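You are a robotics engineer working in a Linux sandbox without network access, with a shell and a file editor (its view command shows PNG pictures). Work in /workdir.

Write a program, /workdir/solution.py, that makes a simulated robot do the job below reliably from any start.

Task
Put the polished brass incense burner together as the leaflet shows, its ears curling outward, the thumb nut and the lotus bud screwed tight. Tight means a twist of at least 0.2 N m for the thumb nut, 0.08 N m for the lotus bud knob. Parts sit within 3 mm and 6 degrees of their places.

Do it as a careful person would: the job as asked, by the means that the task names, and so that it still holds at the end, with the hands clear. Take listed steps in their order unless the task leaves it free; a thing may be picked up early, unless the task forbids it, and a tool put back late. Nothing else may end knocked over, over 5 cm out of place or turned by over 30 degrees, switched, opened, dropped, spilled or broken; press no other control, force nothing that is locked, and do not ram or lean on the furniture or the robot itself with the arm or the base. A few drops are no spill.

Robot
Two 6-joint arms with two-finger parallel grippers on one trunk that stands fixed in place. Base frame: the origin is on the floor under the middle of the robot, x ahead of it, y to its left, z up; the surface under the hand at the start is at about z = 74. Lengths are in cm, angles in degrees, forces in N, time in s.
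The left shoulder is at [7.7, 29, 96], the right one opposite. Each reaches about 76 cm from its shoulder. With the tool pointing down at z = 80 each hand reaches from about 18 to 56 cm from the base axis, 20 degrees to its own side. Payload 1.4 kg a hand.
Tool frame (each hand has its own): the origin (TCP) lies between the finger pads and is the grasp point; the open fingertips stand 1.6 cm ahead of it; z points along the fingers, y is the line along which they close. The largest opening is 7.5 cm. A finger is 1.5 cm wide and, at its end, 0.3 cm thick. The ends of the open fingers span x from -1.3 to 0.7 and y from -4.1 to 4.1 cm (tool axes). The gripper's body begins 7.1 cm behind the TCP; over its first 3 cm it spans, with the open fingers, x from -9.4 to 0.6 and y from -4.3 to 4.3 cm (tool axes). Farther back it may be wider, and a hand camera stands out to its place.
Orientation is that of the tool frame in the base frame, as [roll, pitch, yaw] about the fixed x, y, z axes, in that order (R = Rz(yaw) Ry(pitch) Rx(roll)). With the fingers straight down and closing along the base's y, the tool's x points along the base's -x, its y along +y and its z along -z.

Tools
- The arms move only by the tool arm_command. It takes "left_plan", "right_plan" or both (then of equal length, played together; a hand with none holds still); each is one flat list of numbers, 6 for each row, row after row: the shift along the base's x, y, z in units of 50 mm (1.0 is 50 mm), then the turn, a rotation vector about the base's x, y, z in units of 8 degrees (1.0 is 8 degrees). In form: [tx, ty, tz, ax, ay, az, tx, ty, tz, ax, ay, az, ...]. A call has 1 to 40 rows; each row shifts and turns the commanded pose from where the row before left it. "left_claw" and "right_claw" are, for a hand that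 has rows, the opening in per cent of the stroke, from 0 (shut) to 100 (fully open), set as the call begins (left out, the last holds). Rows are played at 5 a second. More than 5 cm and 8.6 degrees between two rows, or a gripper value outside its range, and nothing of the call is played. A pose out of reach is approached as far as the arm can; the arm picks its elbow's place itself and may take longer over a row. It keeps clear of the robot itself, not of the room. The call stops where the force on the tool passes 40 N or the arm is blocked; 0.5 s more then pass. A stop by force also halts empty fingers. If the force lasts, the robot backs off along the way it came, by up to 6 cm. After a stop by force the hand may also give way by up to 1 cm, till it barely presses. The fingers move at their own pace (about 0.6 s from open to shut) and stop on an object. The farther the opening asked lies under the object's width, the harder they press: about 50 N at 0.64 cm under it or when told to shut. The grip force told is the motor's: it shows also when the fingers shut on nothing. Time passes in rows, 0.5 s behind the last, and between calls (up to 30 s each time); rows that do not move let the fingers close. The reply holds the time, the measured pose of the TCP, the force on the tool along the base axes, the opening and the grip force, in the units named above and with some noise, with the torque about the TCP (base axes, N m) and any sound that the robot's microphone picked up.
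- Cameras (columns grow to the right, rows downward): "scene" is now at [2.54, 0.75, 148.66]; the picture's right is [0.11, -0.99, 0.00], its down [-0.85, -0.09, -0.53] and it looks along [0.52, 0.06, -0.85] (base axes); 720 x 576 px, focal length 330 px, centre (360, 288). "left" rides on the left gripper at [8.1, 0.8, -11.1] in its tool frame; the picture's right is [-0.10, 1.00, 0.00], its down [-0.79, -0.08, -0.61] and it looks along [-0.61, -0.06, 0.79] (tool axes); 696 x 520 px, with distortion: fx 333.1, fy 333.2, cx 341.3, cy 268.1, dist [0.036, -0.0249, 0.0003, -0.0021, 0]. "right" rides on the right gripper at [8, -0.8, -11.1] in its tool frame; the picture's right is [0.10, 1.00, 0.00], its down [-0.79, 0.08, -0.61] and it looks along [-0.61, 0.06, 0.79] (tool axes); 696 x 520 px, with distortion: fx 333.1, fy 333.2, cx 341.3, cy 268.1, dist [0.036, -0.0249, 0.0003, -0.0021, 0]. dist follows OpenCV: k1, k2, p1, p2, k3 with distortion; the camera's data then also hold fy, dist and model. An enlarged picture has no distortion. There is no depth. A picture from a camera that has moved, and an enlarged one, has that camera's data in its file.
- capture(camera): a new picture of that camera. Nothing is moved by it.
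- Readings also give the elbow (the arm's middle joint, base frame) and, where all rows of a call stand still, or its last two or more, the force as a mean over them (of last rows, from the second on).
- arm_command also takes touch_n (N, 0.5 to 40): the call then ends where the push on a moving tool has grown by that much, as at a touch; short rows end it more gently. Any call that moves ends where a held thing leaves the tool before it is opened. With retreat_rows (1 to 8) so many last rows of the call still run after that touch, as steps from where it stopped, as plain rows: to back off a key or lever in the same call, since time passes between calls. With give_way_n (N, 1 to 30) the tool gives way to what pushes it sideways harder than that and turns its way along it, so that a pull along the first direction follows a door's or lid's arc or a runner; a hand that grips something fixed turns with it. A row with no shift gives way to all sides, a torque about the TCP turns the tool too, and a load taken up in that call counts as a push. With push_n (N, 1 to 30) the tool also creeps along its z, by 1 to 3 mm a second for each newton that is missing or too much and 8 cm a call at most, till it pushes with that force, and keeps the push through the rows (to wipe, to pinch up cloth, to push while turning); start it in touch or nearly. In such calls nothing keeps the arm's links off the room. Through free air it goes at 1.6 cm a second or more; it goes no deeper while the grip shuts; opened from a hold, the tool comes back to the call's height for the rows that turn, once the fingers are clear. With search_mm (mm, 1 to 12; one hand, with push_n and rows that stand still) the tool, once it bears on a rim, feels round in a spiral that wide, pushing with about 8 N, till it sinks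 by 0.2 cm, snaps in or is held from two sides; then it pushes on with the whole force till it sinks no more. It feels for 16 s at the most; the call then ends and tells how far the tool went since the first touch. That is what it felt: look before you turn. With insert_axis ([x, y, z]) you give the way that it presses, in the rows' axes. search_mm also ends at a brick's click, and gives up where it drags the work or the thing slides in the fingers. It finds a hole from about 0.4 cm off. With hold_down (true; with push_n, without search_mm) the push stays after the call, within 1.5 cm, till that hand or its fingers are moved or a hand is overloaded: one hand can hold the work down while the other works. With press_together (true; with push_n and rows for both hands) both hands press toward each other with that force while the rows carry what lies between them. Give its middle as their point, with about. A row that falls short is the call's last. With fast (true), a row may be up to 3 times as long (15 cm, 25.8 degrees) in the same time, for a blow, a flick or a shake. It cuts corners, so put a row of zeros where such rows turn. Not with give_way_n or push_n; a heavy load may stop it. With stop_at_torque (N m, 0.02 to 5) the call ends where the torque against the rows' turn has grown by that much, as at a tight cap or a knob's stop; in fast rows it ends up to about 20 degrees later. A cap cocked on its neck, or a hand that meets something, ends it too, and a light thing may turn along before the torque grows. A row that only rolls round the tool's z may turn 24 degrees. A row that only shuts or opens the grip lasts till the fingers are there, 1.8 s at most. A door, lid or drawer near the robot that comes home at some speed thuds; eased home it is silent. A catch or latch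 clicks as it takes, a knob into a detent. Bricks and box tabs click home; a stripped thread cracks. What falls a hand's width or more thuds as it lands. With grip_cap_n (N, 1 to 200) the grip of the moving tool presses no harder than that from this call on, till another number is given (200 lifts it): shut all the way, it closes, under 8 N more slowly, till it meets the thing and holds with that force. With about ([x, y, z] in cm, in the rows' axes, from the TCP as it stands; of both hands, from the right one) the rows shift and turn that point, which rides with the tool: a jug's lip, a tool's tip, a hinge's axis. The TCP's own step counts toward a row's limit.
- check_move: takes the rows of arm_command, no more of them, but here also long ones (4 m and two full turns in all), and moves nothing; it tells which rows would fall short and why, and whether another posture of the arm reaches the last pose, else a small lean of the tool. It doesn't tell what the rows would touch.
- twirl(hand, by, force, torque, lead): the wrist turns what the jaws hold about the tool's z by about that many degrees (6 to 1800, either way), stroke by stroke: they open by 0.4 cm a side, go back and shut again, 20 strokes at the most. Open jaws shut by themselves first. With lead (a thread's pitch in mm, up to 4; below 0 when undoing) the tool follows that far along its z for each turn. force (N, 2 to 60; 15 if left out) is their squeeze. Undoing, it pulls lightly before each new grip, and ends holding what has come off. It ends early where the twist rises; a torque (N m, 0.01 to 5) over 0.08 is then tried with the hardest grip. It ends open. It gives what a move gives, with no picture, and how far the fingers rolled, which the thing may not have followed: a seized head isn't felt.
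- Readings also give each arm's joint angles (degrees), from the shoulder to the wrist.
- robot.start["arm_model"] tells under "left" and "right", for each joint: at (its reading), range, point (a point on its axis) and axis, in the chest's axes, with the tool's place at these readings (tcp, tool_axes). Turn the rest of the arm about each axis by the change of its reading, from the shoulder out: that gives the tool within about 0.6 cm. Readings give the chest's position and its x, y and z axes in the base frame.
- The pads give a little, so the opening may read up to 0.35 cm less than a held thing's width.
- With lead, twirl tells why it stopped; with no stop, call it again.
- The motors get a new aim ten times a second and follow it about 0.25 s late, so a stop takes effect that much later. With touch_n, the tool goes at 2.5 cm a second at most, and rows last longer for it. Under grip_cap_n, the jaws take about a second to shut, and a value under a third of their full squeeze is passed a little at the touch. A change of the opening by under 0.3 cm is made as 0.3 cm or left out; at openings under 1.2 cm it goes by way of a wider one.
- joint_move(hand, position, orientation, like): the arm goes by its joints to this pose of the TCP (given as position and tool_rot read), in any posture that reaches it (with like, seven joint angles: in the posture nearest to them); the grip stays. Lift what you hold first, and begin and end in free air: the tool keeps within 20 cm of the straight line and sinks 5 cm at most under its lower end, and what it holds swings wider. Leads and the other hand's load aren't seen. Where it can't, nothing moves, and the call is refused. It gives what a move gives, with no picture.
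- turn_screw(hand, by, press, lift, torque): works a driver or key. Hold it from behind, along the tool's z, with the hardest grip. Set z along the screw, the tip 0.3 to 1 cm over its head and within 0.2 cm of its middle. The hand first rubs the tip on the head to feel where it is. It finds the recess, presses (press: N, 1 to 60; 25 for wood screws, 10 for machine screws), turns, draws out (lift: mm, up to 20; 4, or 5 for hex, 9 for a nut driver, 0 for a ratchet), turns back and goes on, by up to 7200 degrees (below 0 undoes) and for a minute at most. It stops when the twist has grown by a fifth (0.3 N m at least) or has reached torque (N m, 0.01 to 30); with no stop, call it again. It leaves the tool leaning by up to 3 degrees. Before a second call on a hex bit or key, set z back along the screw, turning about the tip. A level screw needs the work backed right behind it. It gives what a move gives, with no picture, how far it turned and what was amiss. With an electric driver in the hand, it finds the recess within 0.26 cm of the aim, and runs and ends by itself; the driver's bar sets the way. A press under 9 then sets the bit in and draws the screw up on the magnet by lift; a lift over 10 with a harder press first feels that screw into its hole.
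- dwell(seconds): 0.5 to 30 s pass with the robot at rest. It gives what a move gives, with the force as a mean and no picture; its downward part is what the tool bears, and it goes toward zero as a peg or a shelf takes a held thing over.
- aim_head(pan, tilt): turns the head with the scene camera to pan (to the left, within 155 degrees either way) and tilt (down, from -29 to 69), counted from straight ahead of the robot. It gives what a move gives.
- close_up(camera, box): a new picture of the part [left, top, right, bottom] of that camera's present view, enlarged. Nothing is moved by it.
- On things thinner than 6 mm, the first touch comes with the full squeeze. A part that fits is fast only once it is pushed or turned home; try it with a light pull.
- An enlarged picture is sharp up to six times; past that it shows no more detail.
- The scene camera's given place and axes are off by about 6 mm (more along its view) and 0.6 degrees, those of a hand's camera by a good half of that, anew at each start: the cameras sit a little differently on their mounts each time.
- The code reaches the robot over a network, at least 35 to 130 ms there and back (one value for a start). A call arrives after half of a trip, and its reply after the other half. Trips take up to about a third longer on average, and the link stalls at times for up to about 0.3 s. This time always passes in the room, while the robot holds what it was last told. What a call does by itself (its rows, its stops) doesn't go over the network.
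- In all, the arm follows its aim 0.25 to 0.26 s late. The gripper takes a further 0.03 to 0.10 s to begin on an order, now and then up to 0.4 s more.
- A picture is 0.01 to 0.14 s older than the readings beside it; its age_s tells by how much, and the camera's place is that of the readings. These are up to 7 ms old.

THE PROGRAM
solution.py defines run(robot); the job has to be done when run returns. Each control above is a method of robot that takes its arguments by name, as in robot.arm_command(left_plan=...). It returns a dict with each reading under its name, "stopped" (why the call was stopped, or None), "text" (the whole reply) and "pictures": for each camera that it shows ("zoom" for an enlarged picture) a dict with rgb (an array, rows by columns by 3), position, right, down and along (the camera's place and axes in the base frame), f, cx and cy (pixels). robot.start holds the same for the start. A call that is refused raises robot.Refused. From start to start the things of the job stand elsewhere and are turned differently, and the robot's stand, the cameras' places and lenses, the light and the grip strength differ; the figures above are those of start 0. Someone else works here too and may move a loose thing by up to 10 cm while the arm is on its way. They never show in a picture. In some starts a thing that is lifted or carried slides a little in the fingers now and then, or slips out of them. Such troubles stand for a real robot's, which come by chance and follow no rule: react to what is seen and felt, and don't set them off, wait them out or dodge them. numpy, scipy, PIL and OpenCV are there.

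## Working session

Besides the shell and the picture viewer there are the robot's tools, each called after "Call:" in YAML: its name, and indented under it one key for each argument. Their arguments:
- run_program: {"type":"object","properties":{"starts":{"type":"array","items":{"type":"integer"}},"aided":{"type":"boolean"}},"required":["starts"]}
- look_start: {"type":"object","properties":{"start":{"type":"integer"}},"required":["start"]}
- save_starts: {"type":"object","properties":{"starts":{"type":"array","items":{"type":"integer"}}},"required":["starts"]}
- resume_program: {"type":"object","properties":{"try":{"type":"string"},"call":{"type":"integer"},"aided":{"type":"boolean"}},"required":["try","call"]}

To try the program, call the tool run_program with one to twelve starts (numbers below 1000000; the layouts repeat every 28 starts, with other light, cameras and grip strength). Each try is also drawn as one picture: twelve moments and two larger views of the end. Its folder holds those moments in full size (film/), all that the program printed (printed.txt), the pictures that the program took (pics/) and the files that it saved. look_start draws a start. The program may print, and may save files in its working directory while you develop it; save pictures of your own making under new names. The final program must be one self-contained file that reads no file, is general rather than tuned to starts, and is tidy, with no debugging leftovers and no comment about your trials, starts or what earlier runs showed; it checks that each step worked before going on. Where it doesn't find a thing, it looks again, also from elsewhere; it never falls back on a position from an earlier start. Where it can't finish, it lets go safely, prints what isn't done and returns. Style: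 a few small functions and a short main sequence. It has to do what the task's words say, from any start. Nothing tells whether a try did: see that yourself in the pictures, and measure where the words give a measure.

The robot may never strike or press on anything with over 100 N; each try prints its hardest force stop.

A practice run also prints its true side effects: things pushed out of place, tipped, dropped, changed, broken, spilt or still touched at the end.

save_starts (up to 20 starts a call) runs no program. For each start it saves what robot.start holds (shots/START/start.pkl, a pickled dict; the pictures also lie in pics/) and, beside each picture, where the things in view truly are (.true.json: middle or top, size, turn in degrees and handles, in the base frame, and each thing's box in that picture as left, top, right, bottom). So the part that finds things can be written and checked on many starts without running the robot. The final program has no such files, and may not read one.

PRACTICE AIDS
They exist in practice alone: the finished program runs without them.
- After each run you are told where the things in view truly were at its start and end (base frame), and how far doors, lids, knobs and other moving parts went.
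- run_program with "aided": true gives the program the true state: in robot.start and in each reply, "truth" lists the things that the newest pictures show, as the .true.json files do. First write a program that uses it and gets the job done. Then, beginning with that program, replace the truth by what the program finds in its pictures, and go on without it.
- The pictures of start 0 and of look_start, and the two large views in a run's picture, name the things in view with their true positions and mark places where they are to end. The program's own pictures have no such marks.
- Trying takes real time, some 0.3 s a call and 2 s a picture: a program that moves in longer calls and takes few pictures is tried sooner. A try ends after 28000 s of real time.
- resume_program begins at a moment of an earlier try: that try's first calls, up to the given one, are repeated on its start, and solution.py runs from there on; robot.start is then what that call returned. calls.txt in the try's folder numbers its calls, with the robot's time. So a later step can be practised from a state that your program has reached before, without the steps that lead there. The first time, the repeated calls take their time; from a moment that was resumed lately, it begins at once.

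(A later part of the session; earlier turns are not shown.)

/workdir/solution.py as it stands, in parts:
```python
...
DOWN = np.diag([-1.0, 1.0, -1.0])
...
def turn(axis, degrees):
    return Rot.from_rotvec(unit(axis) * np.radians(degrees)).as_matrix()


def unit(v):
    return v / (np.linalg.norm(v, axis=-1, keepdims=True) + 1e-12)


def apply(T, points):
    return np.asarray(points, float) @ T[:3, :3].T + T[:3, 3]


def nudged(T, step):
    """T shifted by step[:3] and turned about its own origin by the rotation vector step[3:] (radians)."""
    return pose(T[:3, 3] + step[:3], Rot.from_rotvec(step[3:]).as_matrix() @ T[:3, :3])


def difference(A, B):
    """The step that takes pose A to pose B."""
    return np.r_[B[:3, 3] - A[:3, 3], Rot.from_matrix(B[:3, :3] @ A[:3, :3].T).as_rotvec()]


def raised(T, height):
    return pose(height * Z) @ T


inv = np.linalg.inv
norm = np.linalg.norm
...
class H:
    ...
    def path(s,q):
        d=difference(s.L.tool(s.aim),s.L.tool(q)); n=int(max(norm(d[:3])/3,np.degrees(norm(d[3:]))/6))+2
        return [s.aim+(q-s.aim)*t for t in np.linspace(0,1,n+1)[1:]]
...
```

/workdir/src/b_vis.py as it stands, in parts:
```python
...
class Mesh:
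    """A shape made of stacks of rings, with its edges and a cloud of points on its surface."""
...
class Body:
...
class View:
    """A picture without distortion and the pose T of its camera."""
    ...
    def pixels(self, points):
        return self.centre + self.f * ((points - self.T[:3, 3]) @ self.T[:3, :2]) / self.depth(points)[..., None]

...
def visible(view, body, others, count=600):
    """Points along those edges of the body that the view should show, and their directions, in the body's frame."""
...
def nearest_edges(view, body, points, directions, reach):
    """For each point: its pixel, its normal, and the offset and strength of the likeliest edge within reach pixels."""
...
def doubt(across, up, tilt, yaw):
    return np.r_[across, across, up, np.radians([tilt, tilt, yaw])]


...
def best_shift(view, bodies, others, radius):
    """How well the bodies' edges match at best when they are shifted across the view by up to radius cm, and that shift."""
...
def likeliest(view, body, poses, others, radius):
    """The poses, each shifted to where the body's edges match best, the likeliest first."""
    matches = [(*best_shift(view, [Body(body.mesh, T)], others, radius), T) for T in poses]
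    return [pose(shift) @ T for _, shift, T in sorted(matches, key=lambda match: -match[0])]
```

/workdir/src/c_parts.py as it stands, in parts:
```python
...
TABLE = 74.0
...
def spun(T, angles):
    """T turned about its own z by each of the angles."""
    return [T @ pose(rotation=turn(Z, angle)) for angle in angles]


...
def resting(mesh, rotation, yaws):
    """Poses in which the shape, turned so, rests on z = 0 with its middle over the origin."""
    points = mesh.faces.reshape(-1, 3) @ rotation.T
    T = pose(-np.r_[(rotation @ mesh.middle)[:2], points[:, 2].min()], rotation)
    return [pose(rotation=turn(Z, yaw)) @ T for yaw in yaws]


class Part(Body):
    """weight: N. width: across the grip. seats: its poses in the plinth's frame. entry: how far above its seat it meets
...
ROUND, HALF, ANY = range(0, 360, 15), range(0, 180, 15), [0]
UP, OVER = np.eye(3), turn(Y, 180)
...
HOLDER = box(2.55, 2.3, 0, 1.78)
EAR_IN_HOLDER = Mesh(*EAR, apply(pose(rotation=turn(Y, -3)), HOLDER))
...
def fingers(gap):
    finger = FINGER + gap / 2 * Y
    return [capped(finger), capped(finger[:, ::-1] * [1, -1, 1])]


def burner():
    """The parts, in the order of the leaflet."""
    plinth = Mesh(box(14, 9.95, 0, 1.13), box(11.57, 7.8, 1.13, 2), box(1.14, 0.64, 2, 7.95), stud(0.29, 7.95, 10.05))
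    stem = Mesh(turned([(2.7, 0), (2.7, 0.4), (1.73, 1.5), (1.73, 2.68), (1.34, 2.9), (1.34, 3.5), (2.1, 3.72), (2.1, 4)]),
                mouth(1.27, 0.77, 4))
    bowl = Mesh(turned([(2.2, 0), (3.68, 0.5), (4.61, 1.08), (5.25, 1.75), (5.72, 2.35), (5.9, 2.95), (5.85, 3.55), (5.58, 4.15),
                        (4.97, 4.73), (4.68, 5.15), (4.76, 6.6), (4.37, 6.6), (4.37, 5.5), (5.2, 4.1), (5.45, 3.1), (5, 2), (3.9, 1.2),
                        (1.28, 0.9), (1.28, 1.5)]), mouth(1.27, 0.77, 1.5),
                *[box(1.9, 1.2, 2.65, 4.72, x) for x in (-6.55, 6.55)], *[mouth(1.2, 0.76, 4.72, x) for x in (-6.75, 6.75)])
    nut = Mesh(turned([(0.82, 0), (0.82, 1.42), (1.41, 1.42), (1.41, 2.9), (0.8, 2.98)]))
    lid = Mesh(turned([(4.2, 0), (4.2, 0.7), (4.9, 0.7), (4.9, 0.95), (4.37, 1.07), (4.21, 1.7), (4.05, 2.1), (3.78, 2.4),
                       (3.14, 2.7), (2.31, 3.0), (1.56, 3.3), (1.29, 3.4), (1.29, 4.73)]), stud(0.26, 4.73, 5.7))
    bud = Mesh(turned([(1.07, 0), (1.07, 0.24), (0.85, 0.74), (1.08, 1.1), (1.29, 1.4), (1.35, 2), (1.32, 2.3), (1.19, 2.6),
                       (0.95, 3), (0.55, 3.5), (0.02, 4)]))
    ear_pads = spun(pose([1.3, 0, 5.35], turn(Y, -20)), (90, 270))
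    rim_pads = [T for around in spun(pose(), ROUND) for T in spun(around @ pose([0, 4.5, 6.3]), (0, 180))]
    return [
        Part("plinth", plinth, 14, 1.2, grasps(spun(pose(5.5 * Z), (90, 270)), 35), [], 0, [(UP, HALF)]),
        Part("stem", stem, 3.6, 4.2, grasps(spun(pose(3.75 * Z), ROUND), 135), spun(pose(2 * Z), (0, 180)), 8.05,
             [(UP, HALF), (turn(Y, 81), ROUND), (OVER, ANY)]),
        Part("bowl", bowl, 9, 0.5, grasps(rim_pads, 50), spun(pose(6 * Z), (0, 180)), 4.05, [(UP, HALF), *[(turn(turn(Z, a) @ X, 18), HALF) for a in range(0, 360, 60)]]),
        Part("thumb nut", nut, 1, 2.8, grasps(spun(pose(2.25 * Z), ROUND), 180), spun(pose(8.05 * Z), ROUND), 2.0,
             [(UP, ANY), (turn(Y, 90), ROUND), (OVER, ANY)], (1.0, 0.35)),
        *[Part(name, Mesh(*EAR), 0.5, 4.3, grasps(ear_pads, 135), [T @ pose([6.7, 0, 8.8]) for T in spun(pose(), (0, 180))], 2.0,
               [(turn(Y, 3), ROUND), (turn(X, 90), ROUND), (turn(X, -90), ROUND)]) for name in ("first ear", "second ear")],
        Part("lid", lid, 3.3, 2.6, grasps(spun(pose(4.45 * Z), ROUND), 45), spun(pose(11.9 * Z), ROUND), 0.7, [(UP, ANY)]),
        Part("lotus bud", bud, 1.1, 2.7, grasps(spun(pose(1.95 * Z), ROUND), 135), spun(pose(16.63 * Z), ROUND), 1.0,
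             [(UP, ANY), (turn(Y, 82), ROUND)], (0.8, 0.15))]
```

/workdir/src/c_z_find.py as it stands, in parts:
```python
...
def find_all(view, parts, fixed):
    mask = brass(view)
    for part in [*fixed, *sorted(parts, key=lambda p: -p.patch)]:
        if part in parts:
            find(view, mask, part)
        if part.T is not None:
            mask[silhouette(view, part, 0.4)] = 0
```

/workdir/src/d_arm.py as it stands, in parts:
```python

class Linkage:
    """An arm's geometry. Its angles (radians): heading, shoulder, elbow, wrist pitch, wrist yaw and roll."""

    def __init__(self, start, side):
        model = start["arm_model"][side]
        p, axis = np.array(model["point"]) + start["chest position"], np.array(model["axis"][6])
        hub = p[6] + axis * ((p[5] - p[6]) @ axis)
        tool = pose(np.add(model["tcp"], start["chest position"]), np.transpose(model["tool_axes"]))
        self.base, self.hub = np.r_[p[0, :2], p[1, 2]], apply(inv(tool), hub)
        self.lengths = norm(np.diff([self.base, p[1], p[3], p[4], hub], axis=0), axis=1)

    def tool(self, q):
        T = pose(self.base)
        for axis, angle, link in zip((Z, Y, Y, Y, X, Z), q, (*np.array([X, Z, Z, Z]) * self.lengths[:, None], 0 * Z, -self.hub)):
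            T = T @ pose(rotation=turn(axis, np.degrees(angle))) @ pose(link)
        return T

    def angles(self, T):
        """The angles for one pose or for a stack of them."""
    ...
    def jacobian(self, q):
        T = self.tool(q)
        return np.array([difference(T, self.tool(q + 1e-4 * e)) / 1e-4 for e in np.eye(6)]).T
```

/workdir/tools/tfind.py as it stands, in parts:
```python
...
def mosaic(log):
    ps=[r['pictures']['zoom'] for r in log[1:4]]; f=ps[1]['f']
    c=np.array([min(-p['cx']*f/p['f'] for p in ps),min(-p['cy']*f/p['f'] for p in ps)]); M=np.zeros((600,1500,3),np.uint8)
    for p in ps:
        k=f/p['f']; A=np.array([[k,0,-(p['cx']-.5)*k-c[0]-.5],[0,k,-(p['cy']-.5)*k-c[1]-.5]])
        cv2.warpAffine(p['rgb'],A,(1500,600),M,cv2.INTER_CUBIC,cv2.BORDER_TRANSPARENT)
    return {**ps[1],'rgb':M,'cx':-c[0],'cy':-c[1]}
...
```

```bash
cd /workdir && python3 - <<'EOF'
s=open('src/d_arm.py').read()
s=s.replace('''

class Linkage:''','''

# The arms

STIFFNESS = np.array([80, 80, 80, 10, 10, 10])  # N m a radian
PLAY = np.radians([0.3, 0.8, 0.65, 0.6, 0.5, 0.5])  # how far friction lets each joint rest from its aim
LIMITS = np.radians([[-130, -80, 12, -70, -85, -116], [130, 110, 158, 101, 85, 116]])
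FADE = np.array([2.3, -2.0, 1.75, -1.5, 1.25, -1.0, 0.8, -0.55, 0.3, 0])
PALM = Mesh(box(10, 8.6, -11, -7.1, -4.4), box(7, 7, -20, -11, -4.4), box(4, 4.6, -14, -9.7, 8.4), box(6, 3, -13, -10, 3.5))


class Trouble(Exception):
    """A step that didn't work."""


class Linkage:''',1)
s+='''

class Hand(Linkage):
    """An arm with its gripper and camera. Poses given to it and by it are true ones, as the cameras see them."""

    def __init__(self, robot, side):
        super().__init__(robot.start, side)
        self.robot, self.side, self.lens = robot, side, robot.start["pictures"][side]
        self.note(robot.start)
        self.mount = self.given_mount = inv(self.read) @ View(self.lens).read
        self.aim, self.droop, self.error = self.angles(self.read), np.zeros(6), np.zeros(6)
        self.held, self.grasp, self.load = None, None, 0.0

    def note(self, reply):
        self.read = pose(reply[self.side + "_position"],
                         Rot.from_euler("xyz", reply[self.side + "_tool_rot"], degrees=True).as_matrix())
        self.gap, self.reply = reply[self.side + "_finger_gap"], reply

    def facing(self, T):
        return Rot.from_rotvec(self.angles(T)[..., :1] * Z)

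    def offset(self, T, read, sign):
        """T moved by the error of the readings, which turns with the arm's heading."""
        shift, twist = (self.facing(read).apply(sign * e) for e in np.split(self.error, 2))
        T = T.copy()
        T[..., :3, 3] += shift
        T[..., :3, :3] = Rot.from_rotvec(twist).as_matrix() @ T[..., :3, :3]
        return T

    def pose(self):
        return self.offset(self.read, self.read, 1)

    def joints(self, T):
        """The joint readings at which the tool is truly at T."""
        return self.angles(self.offset(T, self.offset(T, self.offset(T, T, -1), -1), -1))

    def ease(self, T):
        """How far the poses are from the arm's limits, from the table and from its own base; 1 is ample."""
        q = np.stack([self.angles(T), self.joints(T)])
        room = np.degrees(np.minimum(q - LIMITS[0] - np.radians([0, 0, 12, 0, 0, 0]), LIMITS[1] - q)).min((0, -1))
        corners = T[..., :3, :] @ np.array([(-9.4, y, -7.1, 1) for y in (-4.3, 4.3)] + [(10.4, y, -9.7, 1) for y in (-2.3, 2.3)]).T
        away = norm(corners[..., :2, :] - self.base[:2, None], axis=-2).min(-1)
        return np.min([room / 12, corners[..., 2, :].min(-1) - TABLE - 0.2, (away - 14) / 4], axis=0)

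    def cloud(self, gap):
        """Points on the gripper and on what it holds, in the tool's frame."""
        load = [apply(inv(self.grasp), self.held.shape.cloud)] if self.held else []
        return np.concatenate([Mesh(*fingers(gap)).cloud, PALM.cloud, *load])

    def aim_for(self, T):
        """The joint aims that bring the tool to T under its load."""
        q = self.joints(T)
        lever = T[:3, :3] @ apply(inv(self.grasp), self.held.shape.middle) if self.held else 0 * Z
        torque = self.jacobian(q).T @ np.r_[Z, np.cross(lever, Z)] * self.load / 100
        return np.clip(q + self.droop + torque / STIFFNESS, *LIMITS)

    def shake(self, q):
        """A step of every joint through its friction, signed so that the tool stays nearly still."""
        steps = PLAY * (np.indices([2] * 6).reshape(6, -1).T * 2 - 1)[32:]
        return steps[norm(steps @ self.jacobian(q)[:3].T, axis=1).argmin()]

    def call(self, control, **arguments):
        try:
            self.note(getattr(self.robot, control)(**arguments))
        except self.robot.Refused as refusal:
            raise Trouble(f"the {self.side} arm refused a move ({refusal})")

    def play(self, aims, **options):
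        """Plays joint aims, one a row."""
        for first in range(0, len(aims), 40):
            batch = np.clip(aims[first:first + 40], *LIMITS)
            tools = [self.tool(q) for q in (self.aim, *batch)]
            rows = np.array([difference(A, B) for A, B in zip(tools, tools[1:])]) / np.repeat([5, np.radians(8)], 3)
            self.call("arm_command", **{self.side + "_plan": rows.ravel().tolist()}, **options)
            self.aim = batch[-1]
            dbg_reply(self)  # dbg
            if self.reply["stopped"]:
                self.aim = self.angles(self.read)
                raise Trouble(f"the {self.side} arm was stopped ({self.reply['stopped']})")

    def paced(self, poses, step):
        """Joint aims along the poses that start and end gently, at most step cm apart."""
        aims = np.array([self.aim, *map(self.aim_for, poses)])
        tools = [self.tool(q) for q in aims]
        moves = np.array([difference(A, B) for A, B in zip(tools, tools[1:])])
        way = np.cumsum(np.r_[0, np.maximum(norm(moves[:, :3], axis=1) / step, np.degrees(norm(moves[:, 3:], axis=1)) / 7) + 1e-6])
        count = int(way[-1]) + 4
        speed = np.minimum(1, np.minimum(np.arange(1, count + 1), np.arange(count, 0, -1)) / 3)
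        return np.array([np.interp(np.cumsum(speed) / speed.sum() * way[-1], way, q) for q in aims.T]).T

    def move(self, poses, step=2.5, free=True):
        """Goes along the poses and shakes the joints loose at the last. In free air, what is left is learnt as droop."""
        aims = self.paced(poses, step)
        self.play([*aims, *(aims[-1] + FADE[:, None] * self.shake(aims[-1]))])
        if free:
            self.droop += self.joints(poses[-1]) - self.angles(self.read)

    def line(self, T):
        start = self.pose()
        return [nudged(start, t * difference(start, T)) for t in (0.25, 0.5, 0.75, 1)]

    def reach(self, T, within=0.1, step=1.5):
        for _ in range(3):
            self.move(self.line(T), step)
            miss = difference(self.pose(), T)
            if norm(miss * np.repeat([1, 8], 3)) < within:
                break

    def grip(self, gap):
        self.play([self.aim] * 5, **{self.side + "_claw": float(np.clip(gap / 0.075, 0, 100))})

    def picture(self, points, margin):
        """An enlarged picture that holds the points, with margin cm round them."""
        local = apply(inv(self.pose() @ self.mount), points)
        size, f = np.array(self.lens["rgb"].shape[1::-1]), self.lens["f"]
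        uv = np.clip(f * local[:, :2] / np.maximum(local[:, 2:], 3) + [self.lens["cx"], self.lens["cy"]], 0, size)
        half = size * np.clip(((np.ptp(uv, axis=0) / 2 + margin * f / local[:, 2].mean()) / size).max(), 1 / 12, 0.5)
        middle = np.clip((uv.min(0) + uv.max(0)) / 2, half, size - half)
        view = View(self.robot.close_up(camera=self.side, box=np.r_[middle - half, middle + half].astype(int).tolist())["pictures"]["zoom"])
        self.read = view.read @ inv(self.given_mount)
        view.T = self.pose() @ self.mount
        view.fingers = Fingers(view, self)
        return view

    def learn(self, view):
        """Takes the error of the readings from a view whose true pose has been found."""
        self.error = self.facing(self.read).inv().apply(difference(self.read, view.fingers.T).reshape(2, 3)).ravel()

    def calibrate(self):
        """Finds where the camera sits on the gripper, from its picture of the open fingers."""
        view = self.picture(apply(self.pose(), [(0, -3, -1), (0, 3, 1)]), 2.5)
        body = Body(view.fingers.mesh)
        body.T = likeliest(view, body, [pose(d * view.T[:3, 2]) @ self.pose() for d in np.arange(-1, 1.1, 0.25)], (), 1.2)[0]
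        if fit([view], [body], {body: doubt(0.3, 0.3, 0.3, 0.3)}, (), (8, 5, 3))[0] > 0.6:
            self.mount = inv(body.T) @ view.T
        dbg('calibrate', self.side, (inv(self.pose()) @ body.T)[:3, 3])  # dbg


class Fingers:
    """A hand's fingers, which ride with the camera of a view."""

    def __init__(self, view, hand):
        self.view, self.mesh, self.mount = view, Mesh(*fingers(hand.gap)), hand.mount

    @property
    def T(self):
        return self.view.T @ inv(self.mount)
'''
open('src/d_arm.py','w').write(s)

s=open('src/c_parts.py').read()
s=s.replace("spun(pose(2.25 * Z), ROUND), 180)","spun(pose(2.5 * Z), ROUND), 180)")
s=s.replace("[T @ pose([6.7, 0, 8.8]) for T","[T @ pose([6.75, 0, 2.72]) for T").replace("spun(pose(11.9 * Z), ROUND)","spun(pose(5.9 * Z), ROUND)").replace("spun(pose(16.63 * Z), ROUND)","spun(pose(4.73 * Z), ROUND)")
s=s.replace("    return [\n        Part(\"plinth\"","    parts = [\n        Part(\"plinth\"")
s+='''    for part, k in zip(parts[1:], (0, 0, 0, 2, 2, 2, 6)):
        part.base = parts[k]
    return parts
'''
open('src/c_parts.py','w').write(s)
EOF
cat > src/e_job.py <<'EOF'


# The job

WORK = np.array([27.5, -5, TABLE])  # both hands can stand upright over the finished burner here


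def aimed(place, yaw, lean=0):
    """The tool pointing down at a place, leaning forward along the yaw."""
    return pose(place, turn(Z, yaw) @ turn(Y, -lean) @ DOWN)


def backed(T, distance):
    return T @ pose(-distance * Z)


def clearance(tree, points, T):
    return tree.query(apply(T, points), distance_upper_bound=4)[0].clip(0, 4).min()


class Job:
    def __init__(self, robot):
        self.robot, self.parts = robot, burner()
        self.hands = [Hand(robot, side) for side in ("left", "right")]
        self.built, self.holders, self.spots = [], [], []

    def other(self, hand):
        return self.hands[hand is self.hands[0]]

    def around(self, *but):
        return [body for body in self.parts + self.holders if body.T is not None and body not in but]

    def obstacles(self, hand, *but):
        other = self.other(hand)
        return cKDTree(np.concatenate([apply(other.pose(), other.cloud(other.gap)), *[b.cloud() for b in self.around(*but)]]))

    def travel(self, hand, goal):
        """Goes to the goal by the joints, in an arch high enough to clear what stands on the table."""
        tree, points = self.obstacles(hand, hand.held), hand.cloud(hand.gap)
        t = np.linspace(0, 1, 21)
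        share = np.clip(1.3 * t - 0.15, 0, 1)[:, None]
        level = [hand.tool(q) for q in (1 - share) * hand.angles(hand.pose()) + share * hand.angles(goal)]
        enough = min(2.5, 0.8 * clearance(tree, points, level[0]), 0.8 * clearance(tree, points, goal))
        paths = []
        for height in (0, 3, 6, 9, 12, 16):
            arch = [raised(T, height * min(1, 5 * s, 5 - 5 * s)) for T, s in zip(level, t)]
            arch = [hand.tool(np.clip(hand.angles(T), *LIMITS)) for T in arch[1:-1]] + [goal]
            paths.append((min(enough, *[clearance(tree, points, T) for T in arch]) - height / 1000, arch))
        dbg('travel', hand.side, goal[:3, 3], np.degrees(hand.joints(goal)).round(), [round(p[0], 1) for p in paths], level=2)  # dbg
        hand.move(max(paths, key=lambda path: path[0])[1], 2.5 if hand.held else 4)

    def park(self, hand):
        side = np.sign(hand.base[1])
        T = aimed([26, 44 * side, 98], 30 * side)
        if norm(difference(hand.pose(), T)[:3]) > 6:
            self.travel(hand, T)

    def watch(self, hand):
        """Puts the hand beside the burner, its camera looking across at it."""
        side = np.sign(hand.base[1])
        T = aimed(self.parts[0].T[:3, 3] + [4, 22 * side, 21], -100 * side, 45)
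        if norm(difference(hand.pose(), T)[:3]) > 2.5:
            hand.grip(7.5)
            self.travel(hand, T)

    def survey(self):
        """Finds the loose parts from the head."""
        for hand in self.hands:
            self.park(hand)
        self.robot.aim_head(pan=0, tilt=58)
        whole = View(self.robot.capture(camera="scene")["pictures"]["scene"])
        (left, top), (right, _) = whole.pixels(np.array([(80, 72, TABLE), (45, -50, TABLE)])).astype(int)
        half = (right - left) // 2
        halves = [self.robot.close_up(camera="scene", box=[int(v) for v in (u, top, u + half, top + 0.8 * half)])["pictures"]["zoom"]
                  for u in (left, left + half)]
        view = View({**halves[0], "rgb": np.hstack([picture["rgb"] for picture in halves])})
        find_all(view, [part for part in self.parts if part not in self.built], self.built)
        hue, saturation, _ = cv2.split(cv2.cvtColor(view.rgb, cv2.COLOR_RGB2HSV))
        bare = cv2.erode(np.uint8((hue > 75) & (hue < 200) & (saturation > 0.1)), np.ones((9, 9), np.uint8))
        ring = 3 * np.array([turn(Z, angle) @ X for angle in ROUND] + [0 * X])
        self.spots = [p for p in np.mgrid[26:48:3, -51:52:3, TABLE:TABLE + 1].reshape(3, -1).T
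                      if bare[tuple(np.clip(view.pixels(p + ring), 0, view.size - 1).astype(int).T[::-1])].all()]
        dbg_view('survey', [view], self.around())  # dbg
        dbg('survey', len(self.spots), [(p.name[:6], None if p.T is None else p.middle().round().tolist()) for p in self.parts], level=2)  # dbg

    def register(self, view, bodies, others, radius):
        """Finds the view's true pose from bodies whose places are known. Gives the share of their edges seen."""
        start, tries = view.T, []
        for depth in (-0.6, -0.3, 0, 0.3, 0.6):
            view.T = pose(depth * radius * start[:3, 2]) @ start
            score, shift = best_shift(view, bodies, [view.fingers, *others], radius)
            tries.append((score, pose(-shift) @ view.T))
        view.T = max(tries, key=lambda t: t[0])[1]
        return max(fit([view], bodies, {view: doubt(1, 1, 3, 3)}, [view.fingers, *others], (20, 12, 6, 3)))

    def look(self, hand, part, radius=3.5):
        """Finds a standing part, and with it the hand's own true pose, in the hand's picture."""
        view = hand.picture(part.cloud(), radius)
        others = [body for body in self.around(part) if norm(body.middle() - part.middle()) < 14]
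        self.register(view, [part], others, radius)
        if part.name in ("stem", "bowl"):
            part.T = likeliest(view, part, spun(part.T, range(-20, 21, 4)), [view.fingers], 0.1)[0]
        tilt = 0.2 if part.name == "plinth" else 5
        shown, = fit([view], [part], {view: doubt(1, 1, 2, 2), part: doubt(0.2, 0.2, tilt, 5)}, [view.fingers, *others], (10, 6, 4, 2.5))
        dbg_view('look ' + part.name, [view], [part], others)  # dbg
        if shown < 0.5:
            raise Trouble(f"the {part.name} is not where it was")
        before = hand.pose()  # dbg
        hand.learn(view)
        dbg('look', part.name, round(shown, 2), 'jump', dd(before, hand.pose()), 'err', hand.error[:3], np.degrees(hand.error[3:]).round(1))  # dbg

    def opening(self, part):
        return part.width + 2.2

    def best_grasp(self, hand, part, goals, hover, upright=False):
        """The grasp and goal with the most room, both where the part is and at the goal. Gives (merit, grasp, goal)."""
        grasps = part.grasps[part.grasps[:, 2, 2] < -0.999] if upright else part.grasps
        merit = np.minimum(hand.ease(part.T @ grasps), hand.ease(backed(part.T @ grasps, 5)))
        merit[np.abs((part.T @ grasps)[:, 2, 1]) > (0.5 if "ear" in part.name else 0.3)] = -1
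        grasps, merit = grasps[merit > 0], merit[merit > 0]
        if len(grasps) == 0 or len(goals) == 0:
            return -1, None, None
        tree, points = self.obstacles(hand, part), hand.cloud(self.opening(part))
        far = points[points[:, 2] < -0.5]
        merit = np.minimum(merit, [clearance(tree, points, T) / 1.5 for T in part.T @ grasps])
        ends = np.array(goals)[:, None] @ grasps
        flat = ends.reshape(-1, 4, 4)
        merit = np.minimum(merit, np.minimum(hand.ease(flat), hand.ease(raised(flat, hover))).reshape(ends.shape[:2]))
        effort = np.abs(hand.joints(part.T @ grasps) - hand.aim).sum(1) + 2 * (grasps[:, 2, 2] + 1) + np.abs(hand.joints(flat)[:, 4:]).sum(1).reshape(merit.shape) / 2
        best = (-1, None, None)
        for k in np.argsort(-(np.minimum(merit, 1.2) - 0.1 * effort), axis=None)[:300]:
            i, j = np.unravel_index(k, merit.shape)
            worth = min(merit[i, j], 1.2, clearance(tree, far, ends[i, j]))
            if worth > 0 and (best[1] is None or worth - 0.1 * effort[i, j] > top):
                best, top = (worth, grasps[j], goals[i]), worth - 0.1 * effort[i, j]
        return best

    def seats(self, part):
        taken = [p.T[:3, 3] for p in self.built if p.shape.size == part.shape.size]
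        return [T for T in part.base.T @ part.seats if all(norm(T[:3, 3] - p) > 3 for p in taken)]

    def lay_downs(self, hand, part, rank):
        """Poses on bare table from which the part, resting so, is handy for the next grasp."""
        tree, poses = cKDTree(np.concatenate([body.cloud() for body in self.around(part)])), []
        for spot in self.spots:
            out = (spot - hand.base) * [1, 1, 0]
            if tree.query(spot)[0] > 7 and (26 < norm(out) < 35 if rank == 0 else 35 < norm(out) < 41):
                rests = spun(resting(part.shape, UP, ANY)[0], range(0, 360, 30)) if rank == 0 else part.rests[rank][1]
                poses += [pose(spot) @ T for T in rests if rank == 0 or T[:3, 2] @ unit(out) < -0.93]
        return poses

    def plan(self, hand, part):
        """The next grasp, where it takes the part, and whether that is its seat."""
        if part is self.parts[0]:
            return *self.best_grasp(hand, part, spun(pose(WORK), (90, 270)), 0)[1:], True
        options = [(self.best_grasp(hand, part, self.seats(part), part.entry + 2, bool(part.thread)), True)]
        for rank in range(min(2, len(part.rests))):
            if options[-1][0][0] < 0.4 and "ear" not in part.name:
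                options.append((self.best_grasp(hand, part, self.lay_downs(hand, part, rank), 3), False))
        (merit, grasp, goal), seated = max(options, key=lambda option: option[0][0])
        dbg('plan', part.name, [round(o[0][0], 2) for o in options], None if grasp is None else (np.degrees(hand.joints(part.T @ grasp)).round(), np.degrees(hand.joints(goal @ grasp)).round(), goal[:3, 3]))  # dbg
        if grasp is None:
            raise Trouble(f"the {part.name} can't be reached")
        return grasp, goal, seated

    def pick(self, hand, part):
        """Grips the part. Gives where it is to go and whether that is its seat."""
        hand.grip(self.opening(part))
        grasp, goal, seated = self.plan(hand, part)
        for _ in range(4):
            self.travel(hand, backed(part.T @ grasp, 5.5))
            self.look(hand, part)
            grasp, goal, seated = self.plan(hand, part)
            off = difference(hand.pose(), backed(part.T @ grasp, 5.5))
            if norm(off[:3]) < 2.5 and norm(off[3:]) < 0.25:
                break
        hand.reach(backed(part.T @ grasp, 2.5), 0.4)
        self.look(hand, part, 1.2)
        hand.reach(part.T @ grasp, 0.2)
        hand.grip(0)
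        dbg('grip', part.name, hand.gap, dd(part.T @ grasp, hand.pose()))  # dbg
        if not -0.45 < hand.gap - part.width < 0.4:
            raise Trouble(f"the grip missed the {part.name}")
        if part.mesh is EAR_IN_HOLDER:
            self.holders.append(Body(Mesh(HOLDER), part.T))
        hand.held, hand.grasp, hand.load, part.mesh = part, grasp, part.weight, part.shape
        hand.empty_droop = hand.droop.copy()
        return goal, seated

    def lift(self, hand, height):
        hand.move(hand.line(raised(hand.pose(), height)), 1)
        dbg('lift', hand.gap, np.degrees(hand.droop - hand.empty_droop))  # dbg

    def release(self, hand):
        part, T = hand.held, hand.pose()
        part.T, hand.load, hand.droop = T @ inv(hand.grasp), 0.0, hand.empty_droop
        hand.move([T], free=False)
        hand.grip(self.opening(part) - 1)
        hand.held = None
        hand.move(hand.line(backed(hand.pose(), 5.5)), 1.5)

    def put_down(self, hand, goal):
        """Sets the held part down on the table."""
        part = hand.held
        self.travel(hand, raised(goal @ hand.grasp, 3))
        hand.load = -1.5
        hand.move(hand.line(raised(goal @ hand.grasp, -0.8)), 0.6, free=False)
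        dbg('put down', dd(goal @ hand.grasp, hand.pose()))  # dbg
        self.release(hand)
        part.T = pose(np.r_[part.T[:2, 3] - goal[:2, 3], 0]) @ goal
        self.look(hand, part, 2)

    def bring_plinth(self):
        """Slides the plinth to where both hands reach over it, bearing most of its weight."""
        hand, plinth = self.hands[0], self.parts[0]
        goal, _ = self.pick(hand, plinth)
        for T in (pose([WORK[0], *plinth.T[1:3, 3]], plinth.T[:3, :3]), goal):
            for _ in range(2):
                hand.move(hand.line(T @ hand.grasp), 1.2, free=False)
            dbg('drag', dd(T @ hand.grasp, hand.pose()))  # dbg
        self.release(hand)
        plinth.T = pose([*plinth.T[:2, 3], TABLE], turn(Z, np.degrees(np.arctan2(plinth.T[1, 0], plinth.T[0, 0]))))
        self.look(hand, plinth)
        self.built.append(plinth)

    def observe(self, hand, radius):
        """Finds the held part and the burner in the pictures of both hands."""
        part, helper = hand.held, self.other(hand)
        part.T = hand.pose() @ inv(hand.grasp)
        points = np.concatenate([part.cloud(), part.base.cloud()])
        own, side = hand.picture(points, radius), helper.picture(np.concatenate([points, self.parts[0].cloud()]), radius)
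        part.T = likeliest(own, part, [part.T], [own.fingers], 1)[0]
        first, = fit([own], [part], {part: doubt(0.3, 0.3, 4, 4)}, [own.fingers], (14, 8, 4))
        hand.grasp = inv(part.T) @ own.fingers.T
        a = self.register(own, self.built, [part], radius)
        part.T = own.fingers.T @ inv(hand.grasp)
        b = self.register(side, self.built, [part, own.fingers], radius)
        loose = {own: doubt(1, 1, 3, 3), side: doubt(1, 1, 3, 3), part: doubt(0.3, 0.3, 3, 3),
                 **{body: doubt(0.03, 0.05, 0.3, 2) for body in self.built[1:]}}
        shown = fit([own, side], [part, *self.built], loose, [own.fingers, side.fingers], (12, 6, 4, 2.5))
        dbg_view('observe ' + part.name, [own, side], [part, *self.built], [own.fingers])  # dbg
        before = hand.pose()  # dbg
        hand.learn(own)
        helper.learn(side)
        hand.grasp = inv(part.T) @ hand.pose()
        dbg('observe', np.round([first, a, b], 2), np.round(shown, 2), 'jump', dd(before, hand.pose()))  # dbg

    def align(self, hand, seat):
        """Brings the held part just over its seat. Gives the seat."""
        part = hand.held
        self.travel(hand, raised(seat, part.entry + 2.5) @ hand.grasp)
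        for radius in (3.5, 1.2, 0.8, 0.8):
            self.observe(hand, radius)
            seat = min(self.seats(part), key=lambda T: norm(difference(T, seat)))
            miss = difference(part.T, raised(seat, part.entry + 0.8))
            dbg('   miss', miss[:3], np.degrees(miss[3:]))  # dbg
            if norm(miss[:2]) < 0.2 and abs(miss[2]) < 0.5 and norm(miss[3:]) < 0.03:
                break
            hand.reach(raised(seat, part.entry + 0.8) @ hand.grasp, 0.15)
        hand.reach(raised(seat, part.entry + 0.6) @ hand.grasp, 0.08)
        return seat

    def lower(self, hand, seat, depth):
        """Lets the held part down till it is depth cm over its seat, wiggling it where it catches."""
        stuck, part = 0, hand.held
        above = (hand.pose() @ inv(hand.grasp) - seat)[2, 3]
        while above > depth + 0.12 and stuck < 4:
            T = raised(seat, max(above - 1.0, depth - 0.5))
            down = hand.paced(hand.line(T @ hand.grasp), 0.15)
            wiggle = [hand.aim_for(nudged(T, stuck * min(1, (29 - k) / 6) * np.r_[0.25 * np.cos(0.8 * k), 0.25 * np.sin(0.8 * k), 0, 0, 0, 0.035 * np.sin(0.5 * k)]) @ hand.grasp)
                      for k in range(30 if stuck else 4)]
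            aims = np.array([*down, *wiggle])
            hand.play([*(aims + 1.3 * (-1) ** np.arange(len(aims))[:, None] * hand.shake(aims[-1])), aims[-1]])
            before, above = above, (hand.pose() @ inv(hand.grasp) - seat)[2, 3]
            dbg('   lower', stuck, dd(seat, hand.pose() @ inv(hand.grasp)), hand.gap)  # dbg
            stuck = stuck + 1 if before - above < 0.3 else 0
        return above

    def install(self, part):
        hand = self.hands[int(part.T[1, 3] < 8)]
        self.watch(self.other(hand))
        for _ in range(5):
            goal, seated = self.pick(hand, part)
            self.lift(hand, 4)
            if seated:
                break
            self.put_down(hand, goal)
        seat = self.align(hand, goal)
        self.lower(hand, seat, part.entry if part.thread else 0)
        if part.thread:
            self.screw(hand, seat)
        else:
            self.observe(hand, 0.8)  # dbg
            dbg('   seated', dd(seat, part.T))  # dbg
            self.release(hand)
        self.built.append(part)
EOF
cat > src/x_dbg.py <<'EOF'


import time as _time, pickle as _pickle
np.set_printoptions(suppress=True, linewidth=220, precision=2)
_N = [0]; _LOG = open('log.txt', 'w'); _T0 = _time.time(); _CALLS = [0]
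def dd(A, B):
    d = difference(A, B); return np.r_[d[:3], np.degrees(d[3:])]
def dbg(*a, level=1):
    print(f'[{_CALLS[0]} {_time.time()-_T0:.0f}s]', *a, file=_LOG, flush=True) if level == 1 else print('      .', *a, file=_LOG, flush=True)
def dbg_reply(hand):
    r = hand.reply
    odd = [k for k in r if not k.startswith(('left_', 'right_', 'chest', 'head')) and k not in ('stopped', 'text', 'time_s', 'truth', 'pictures')]
    if odd or r['stopped']: dbg('REPLY', r['stopped'], [(k, r[k]) for k in odd])
def dbg_view(tag, views, bodies, others=()):
    ims = []
    for view in views:
        im = view.rgb.astype(np.uint8); o = [*bodies, *others] + ([view.fingers] if hasattr(view, 'fingers') else [])
        for b in bodies:
            P, D = visible(view, b, o, 400)
            if len(P) < 1: continue
            for p, _, oo, ss in zip(*nearest_edges(view, b, P, D, 2.5)):
                cv2.circle(im, tuple(np.round(p * 16).astype(int).tolist()), 14, (0, 255, 255) if abs(oo) < 1.5 and ss > .3 else (255, 0, 255), -1, cv2.LINE_AA, 4)
        ims.append(im[::-1, ::-1] if hasattr(view, 'fingers') else im)
    _N[0] += 1; name = f"d{_N[0]:03d}_{tag.replace(' ', '_')}"
    h = min(len(i) for i in ims); cv2.imwrite(name + '.jpg', np.hstack([i[:h] for i in ims])[..., ::-1], [1, 88])
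    _pickle.dump(dict(call=_CALLS[0], views=[(v.T, v.read, v.f, v.centre, v.call, (v.fingers.T, v.gap) if hasattr(v, 'fingers') else None) for v in views], bodies=[(getattr(b, 'name', ''), b.T) for b in bodies]), open(name + '.pkl', 'wb'))
class _Counted:
    def __init__(s, r): s._r = r
    def __getattr__(s, k):
        f = getattr(s._r, k)
        if k in ('start', 'Refused'): return f
        def g(**a):
            _CALLS[0] += 1; return f(**a)
        return g
_vi = View.__init__
def _view_init(s, p): _vi(s, p); s.call = _CALLS[0]
View.__init__ = _view_init
_fi = Fingers.__init__
def _f_init(s, view, hand): _fi(s, view, hand); view.gap = hand.gap
Fingers.__init__ = _f_init
def checkpoint(job, name):
    st = dict(call=_CALLS[0], built=[p.name for p in job.built], parts=[(p.T, p.mesh is EAR_IN_HOLDER) for p in job.parts], holders=[b.T for b in job.holders], spots=job.spots,
              hands=[{k: (v.name if isinstance(v, Part) else v) for k, v in h.__dict__.items() if k not in ('robot', 'reply', 'lens')} for h in job.hands],
              lens=[{k: (v if k != 'rgb' else v.shape) for k, v in h.lens.items()} for h in job.hands])
    _pickle.dump(st, open(f'ck_{name}.pkl', 'wb')); dbg('CHECKPOINT', name, 'call', _CALLS[0])
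def restore(robot, st):
    job = Job.__new__(Job); job.robot, job.parts = robot, burner(); by = {p.name: p for p in job.parts}; _CALLS[0] = st['call']
    for p, (T, h) in zip(job.parts, st['parts']):
        p.T = T; p.mesh = EAR_IN_HOLDER if h else p.shape
    job.built = [by[n] for n in st['built']]; job.holders = [Body(Mesh(HOLDER), T) for T in st['holders']]; job.spots = st['spots']; job.hands = []
    for d, lens in zip(st['hands'], st['lens']):
        h = Hand.__new__(Hand); h.__dict__.update(d); h.robot = robot; h.lens = {**lens, 'rgb': np.zeros(lens['rgb'])}; h.held = by.get(h.held); job.hands.append(h)
    return job
EOF
cat > tools/build.py <<'EOF'
"""build.py final | dev MAIN.py [checkpoint.pkl]"""
import sys,glob,base64
src=''.join(open(f).read() for f in sorted(glob.glob('/workdir/src/[a-w]_*.py')))
if sys.argv[1]=='final':
    src=''.join(l for l in src.splitlines(True) if not l.rstrip().endswith('# dbg'))
else:
    src+=open('/workdir/src/x_dbg.py').read()
    if len(sys.argv)>3:
        import pickle; print('resume at call',pickle.load(open(sys.argv[3],'rb'))['call'])
        src+=f"import base64\nSTATE=_pickle.loads(base64.b64decode({base64.b64encode(open(sys.argv[3],'rb').read())!r}))\n"
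    else: src+='STATE=None\n'
    src+=open(sys.argv[2]).read()
compile(src,'solution.py','exec'); open('/workdir/solution.py','w').write(src)
EOF
cat > /tmp/m.py <<'EOF'
def run(robot):
    robot=_Counted(robot)
    try:
        if STATE: job=restore(robot,STATE)
        else:
            job=Job(robot); job.survey()
            for h in job.hands: h.calibrate()
            checkpoint(job,'survey')
        if not job.built: job.bring_plinth(); checkpoint(job,'plinth')
        for p in job.parts[1:3]:
            if p not in job.built: job.install(p); checkpoint(job,p.name.replace(' ','_'))
    except Trouble as t: dbg('TROUBLE',t); print(t)
EOF
python3 tools/build.py dev /tmp/m.py
cat > /tmp/t.py <<'EOF'
import sys; sys.argv=sys.argv[:1]
exec(open('/workdir/tools/tfind.py').read().split('ims=[]')[0])
def dbg(*a,level=1): print(*a)
class R: pass
for n in range(12):
    r=R(); r.start=pickle.load(open(f'/workdir/shots/{n}/start.pkl','rb')); job=Job(r)
    for h in job.hands: h.read=aimed([26,44*np.sign(h.base[1]),98],30*np.sign(h.base[1])); h.aim=h.angles(h.read)
    f=f'/tmp/parts{n}.pkl'
    if not os.path.exists(f):
        find_all(View(mosaic(pickle.load(open(f'/workdir/runs/009_start{n}/log.pkl','rb')))),job.parts,[]); pickle.dump([p.T for p in job.parts],open(f,'wb'))
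    for p,T in zip(job.parts,pickle.load(open(f,'rb'))): p.T=T; p.mesh=p.rests[0][0]
    job.spots=[p for p in np.mgrid[26:48:3, -48:49:3, TABLE:TABLE + 1].reshape(3, -1).T if p[0]<38 or p[1]<-39]
    print('---',n)
    for p in job.parts:
        h=job.hands[int(p.T[1,3]<8 and p.name!='plinth')]
        for k in range(5):
            try: g,goal,s=job.plan(h,p)
            except Trouble as t: print(t); break
            p.T=goal
            if s: break
        p.mesh=p.shape; job.built.append(p)
    if n==0:
      for h in job.hands:
        side=np.sign(h.base[1]); T=aimed(WORK + [4, 22 * side, 21], -100 * side, 45); print(np.degrees(h.angles(T)),h.ease(T),(T@h.mount)[:3,3],apply(inv(T@h.mount),WORK+[0,0,10]))
EOF
export OMP_NUM_THREADS=1; time python3 /tmp/t.py > /tmp/o1 2>&1; sed 's/np.float64//g; s/array//g; s/\. / /g; s/  */ /g' /tmp/o1 | head -60 | cut -c1-170
```

```text
--- 0
Traceback (most recent call last):
 File "/tmp/t.py", line 17, in <module>
 try: g,goal,s=job.plan(h,p)
 ~~~~~~~~^^^^^
 File "/workdir/src/e_job.py", line 161, in plan
 dbg('plan', part.name, [round(o[0][0], 2) for o in options], None if grasp is None else (np.degrees(hand.joints(part.T @ grasp)).round(), np.degrees(hand.joints(goal @ g
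 ^^^
NameError: name 'dbg' is not defined
real	0m14.861s
user	0m13.991s
sys	0m0.607s
```

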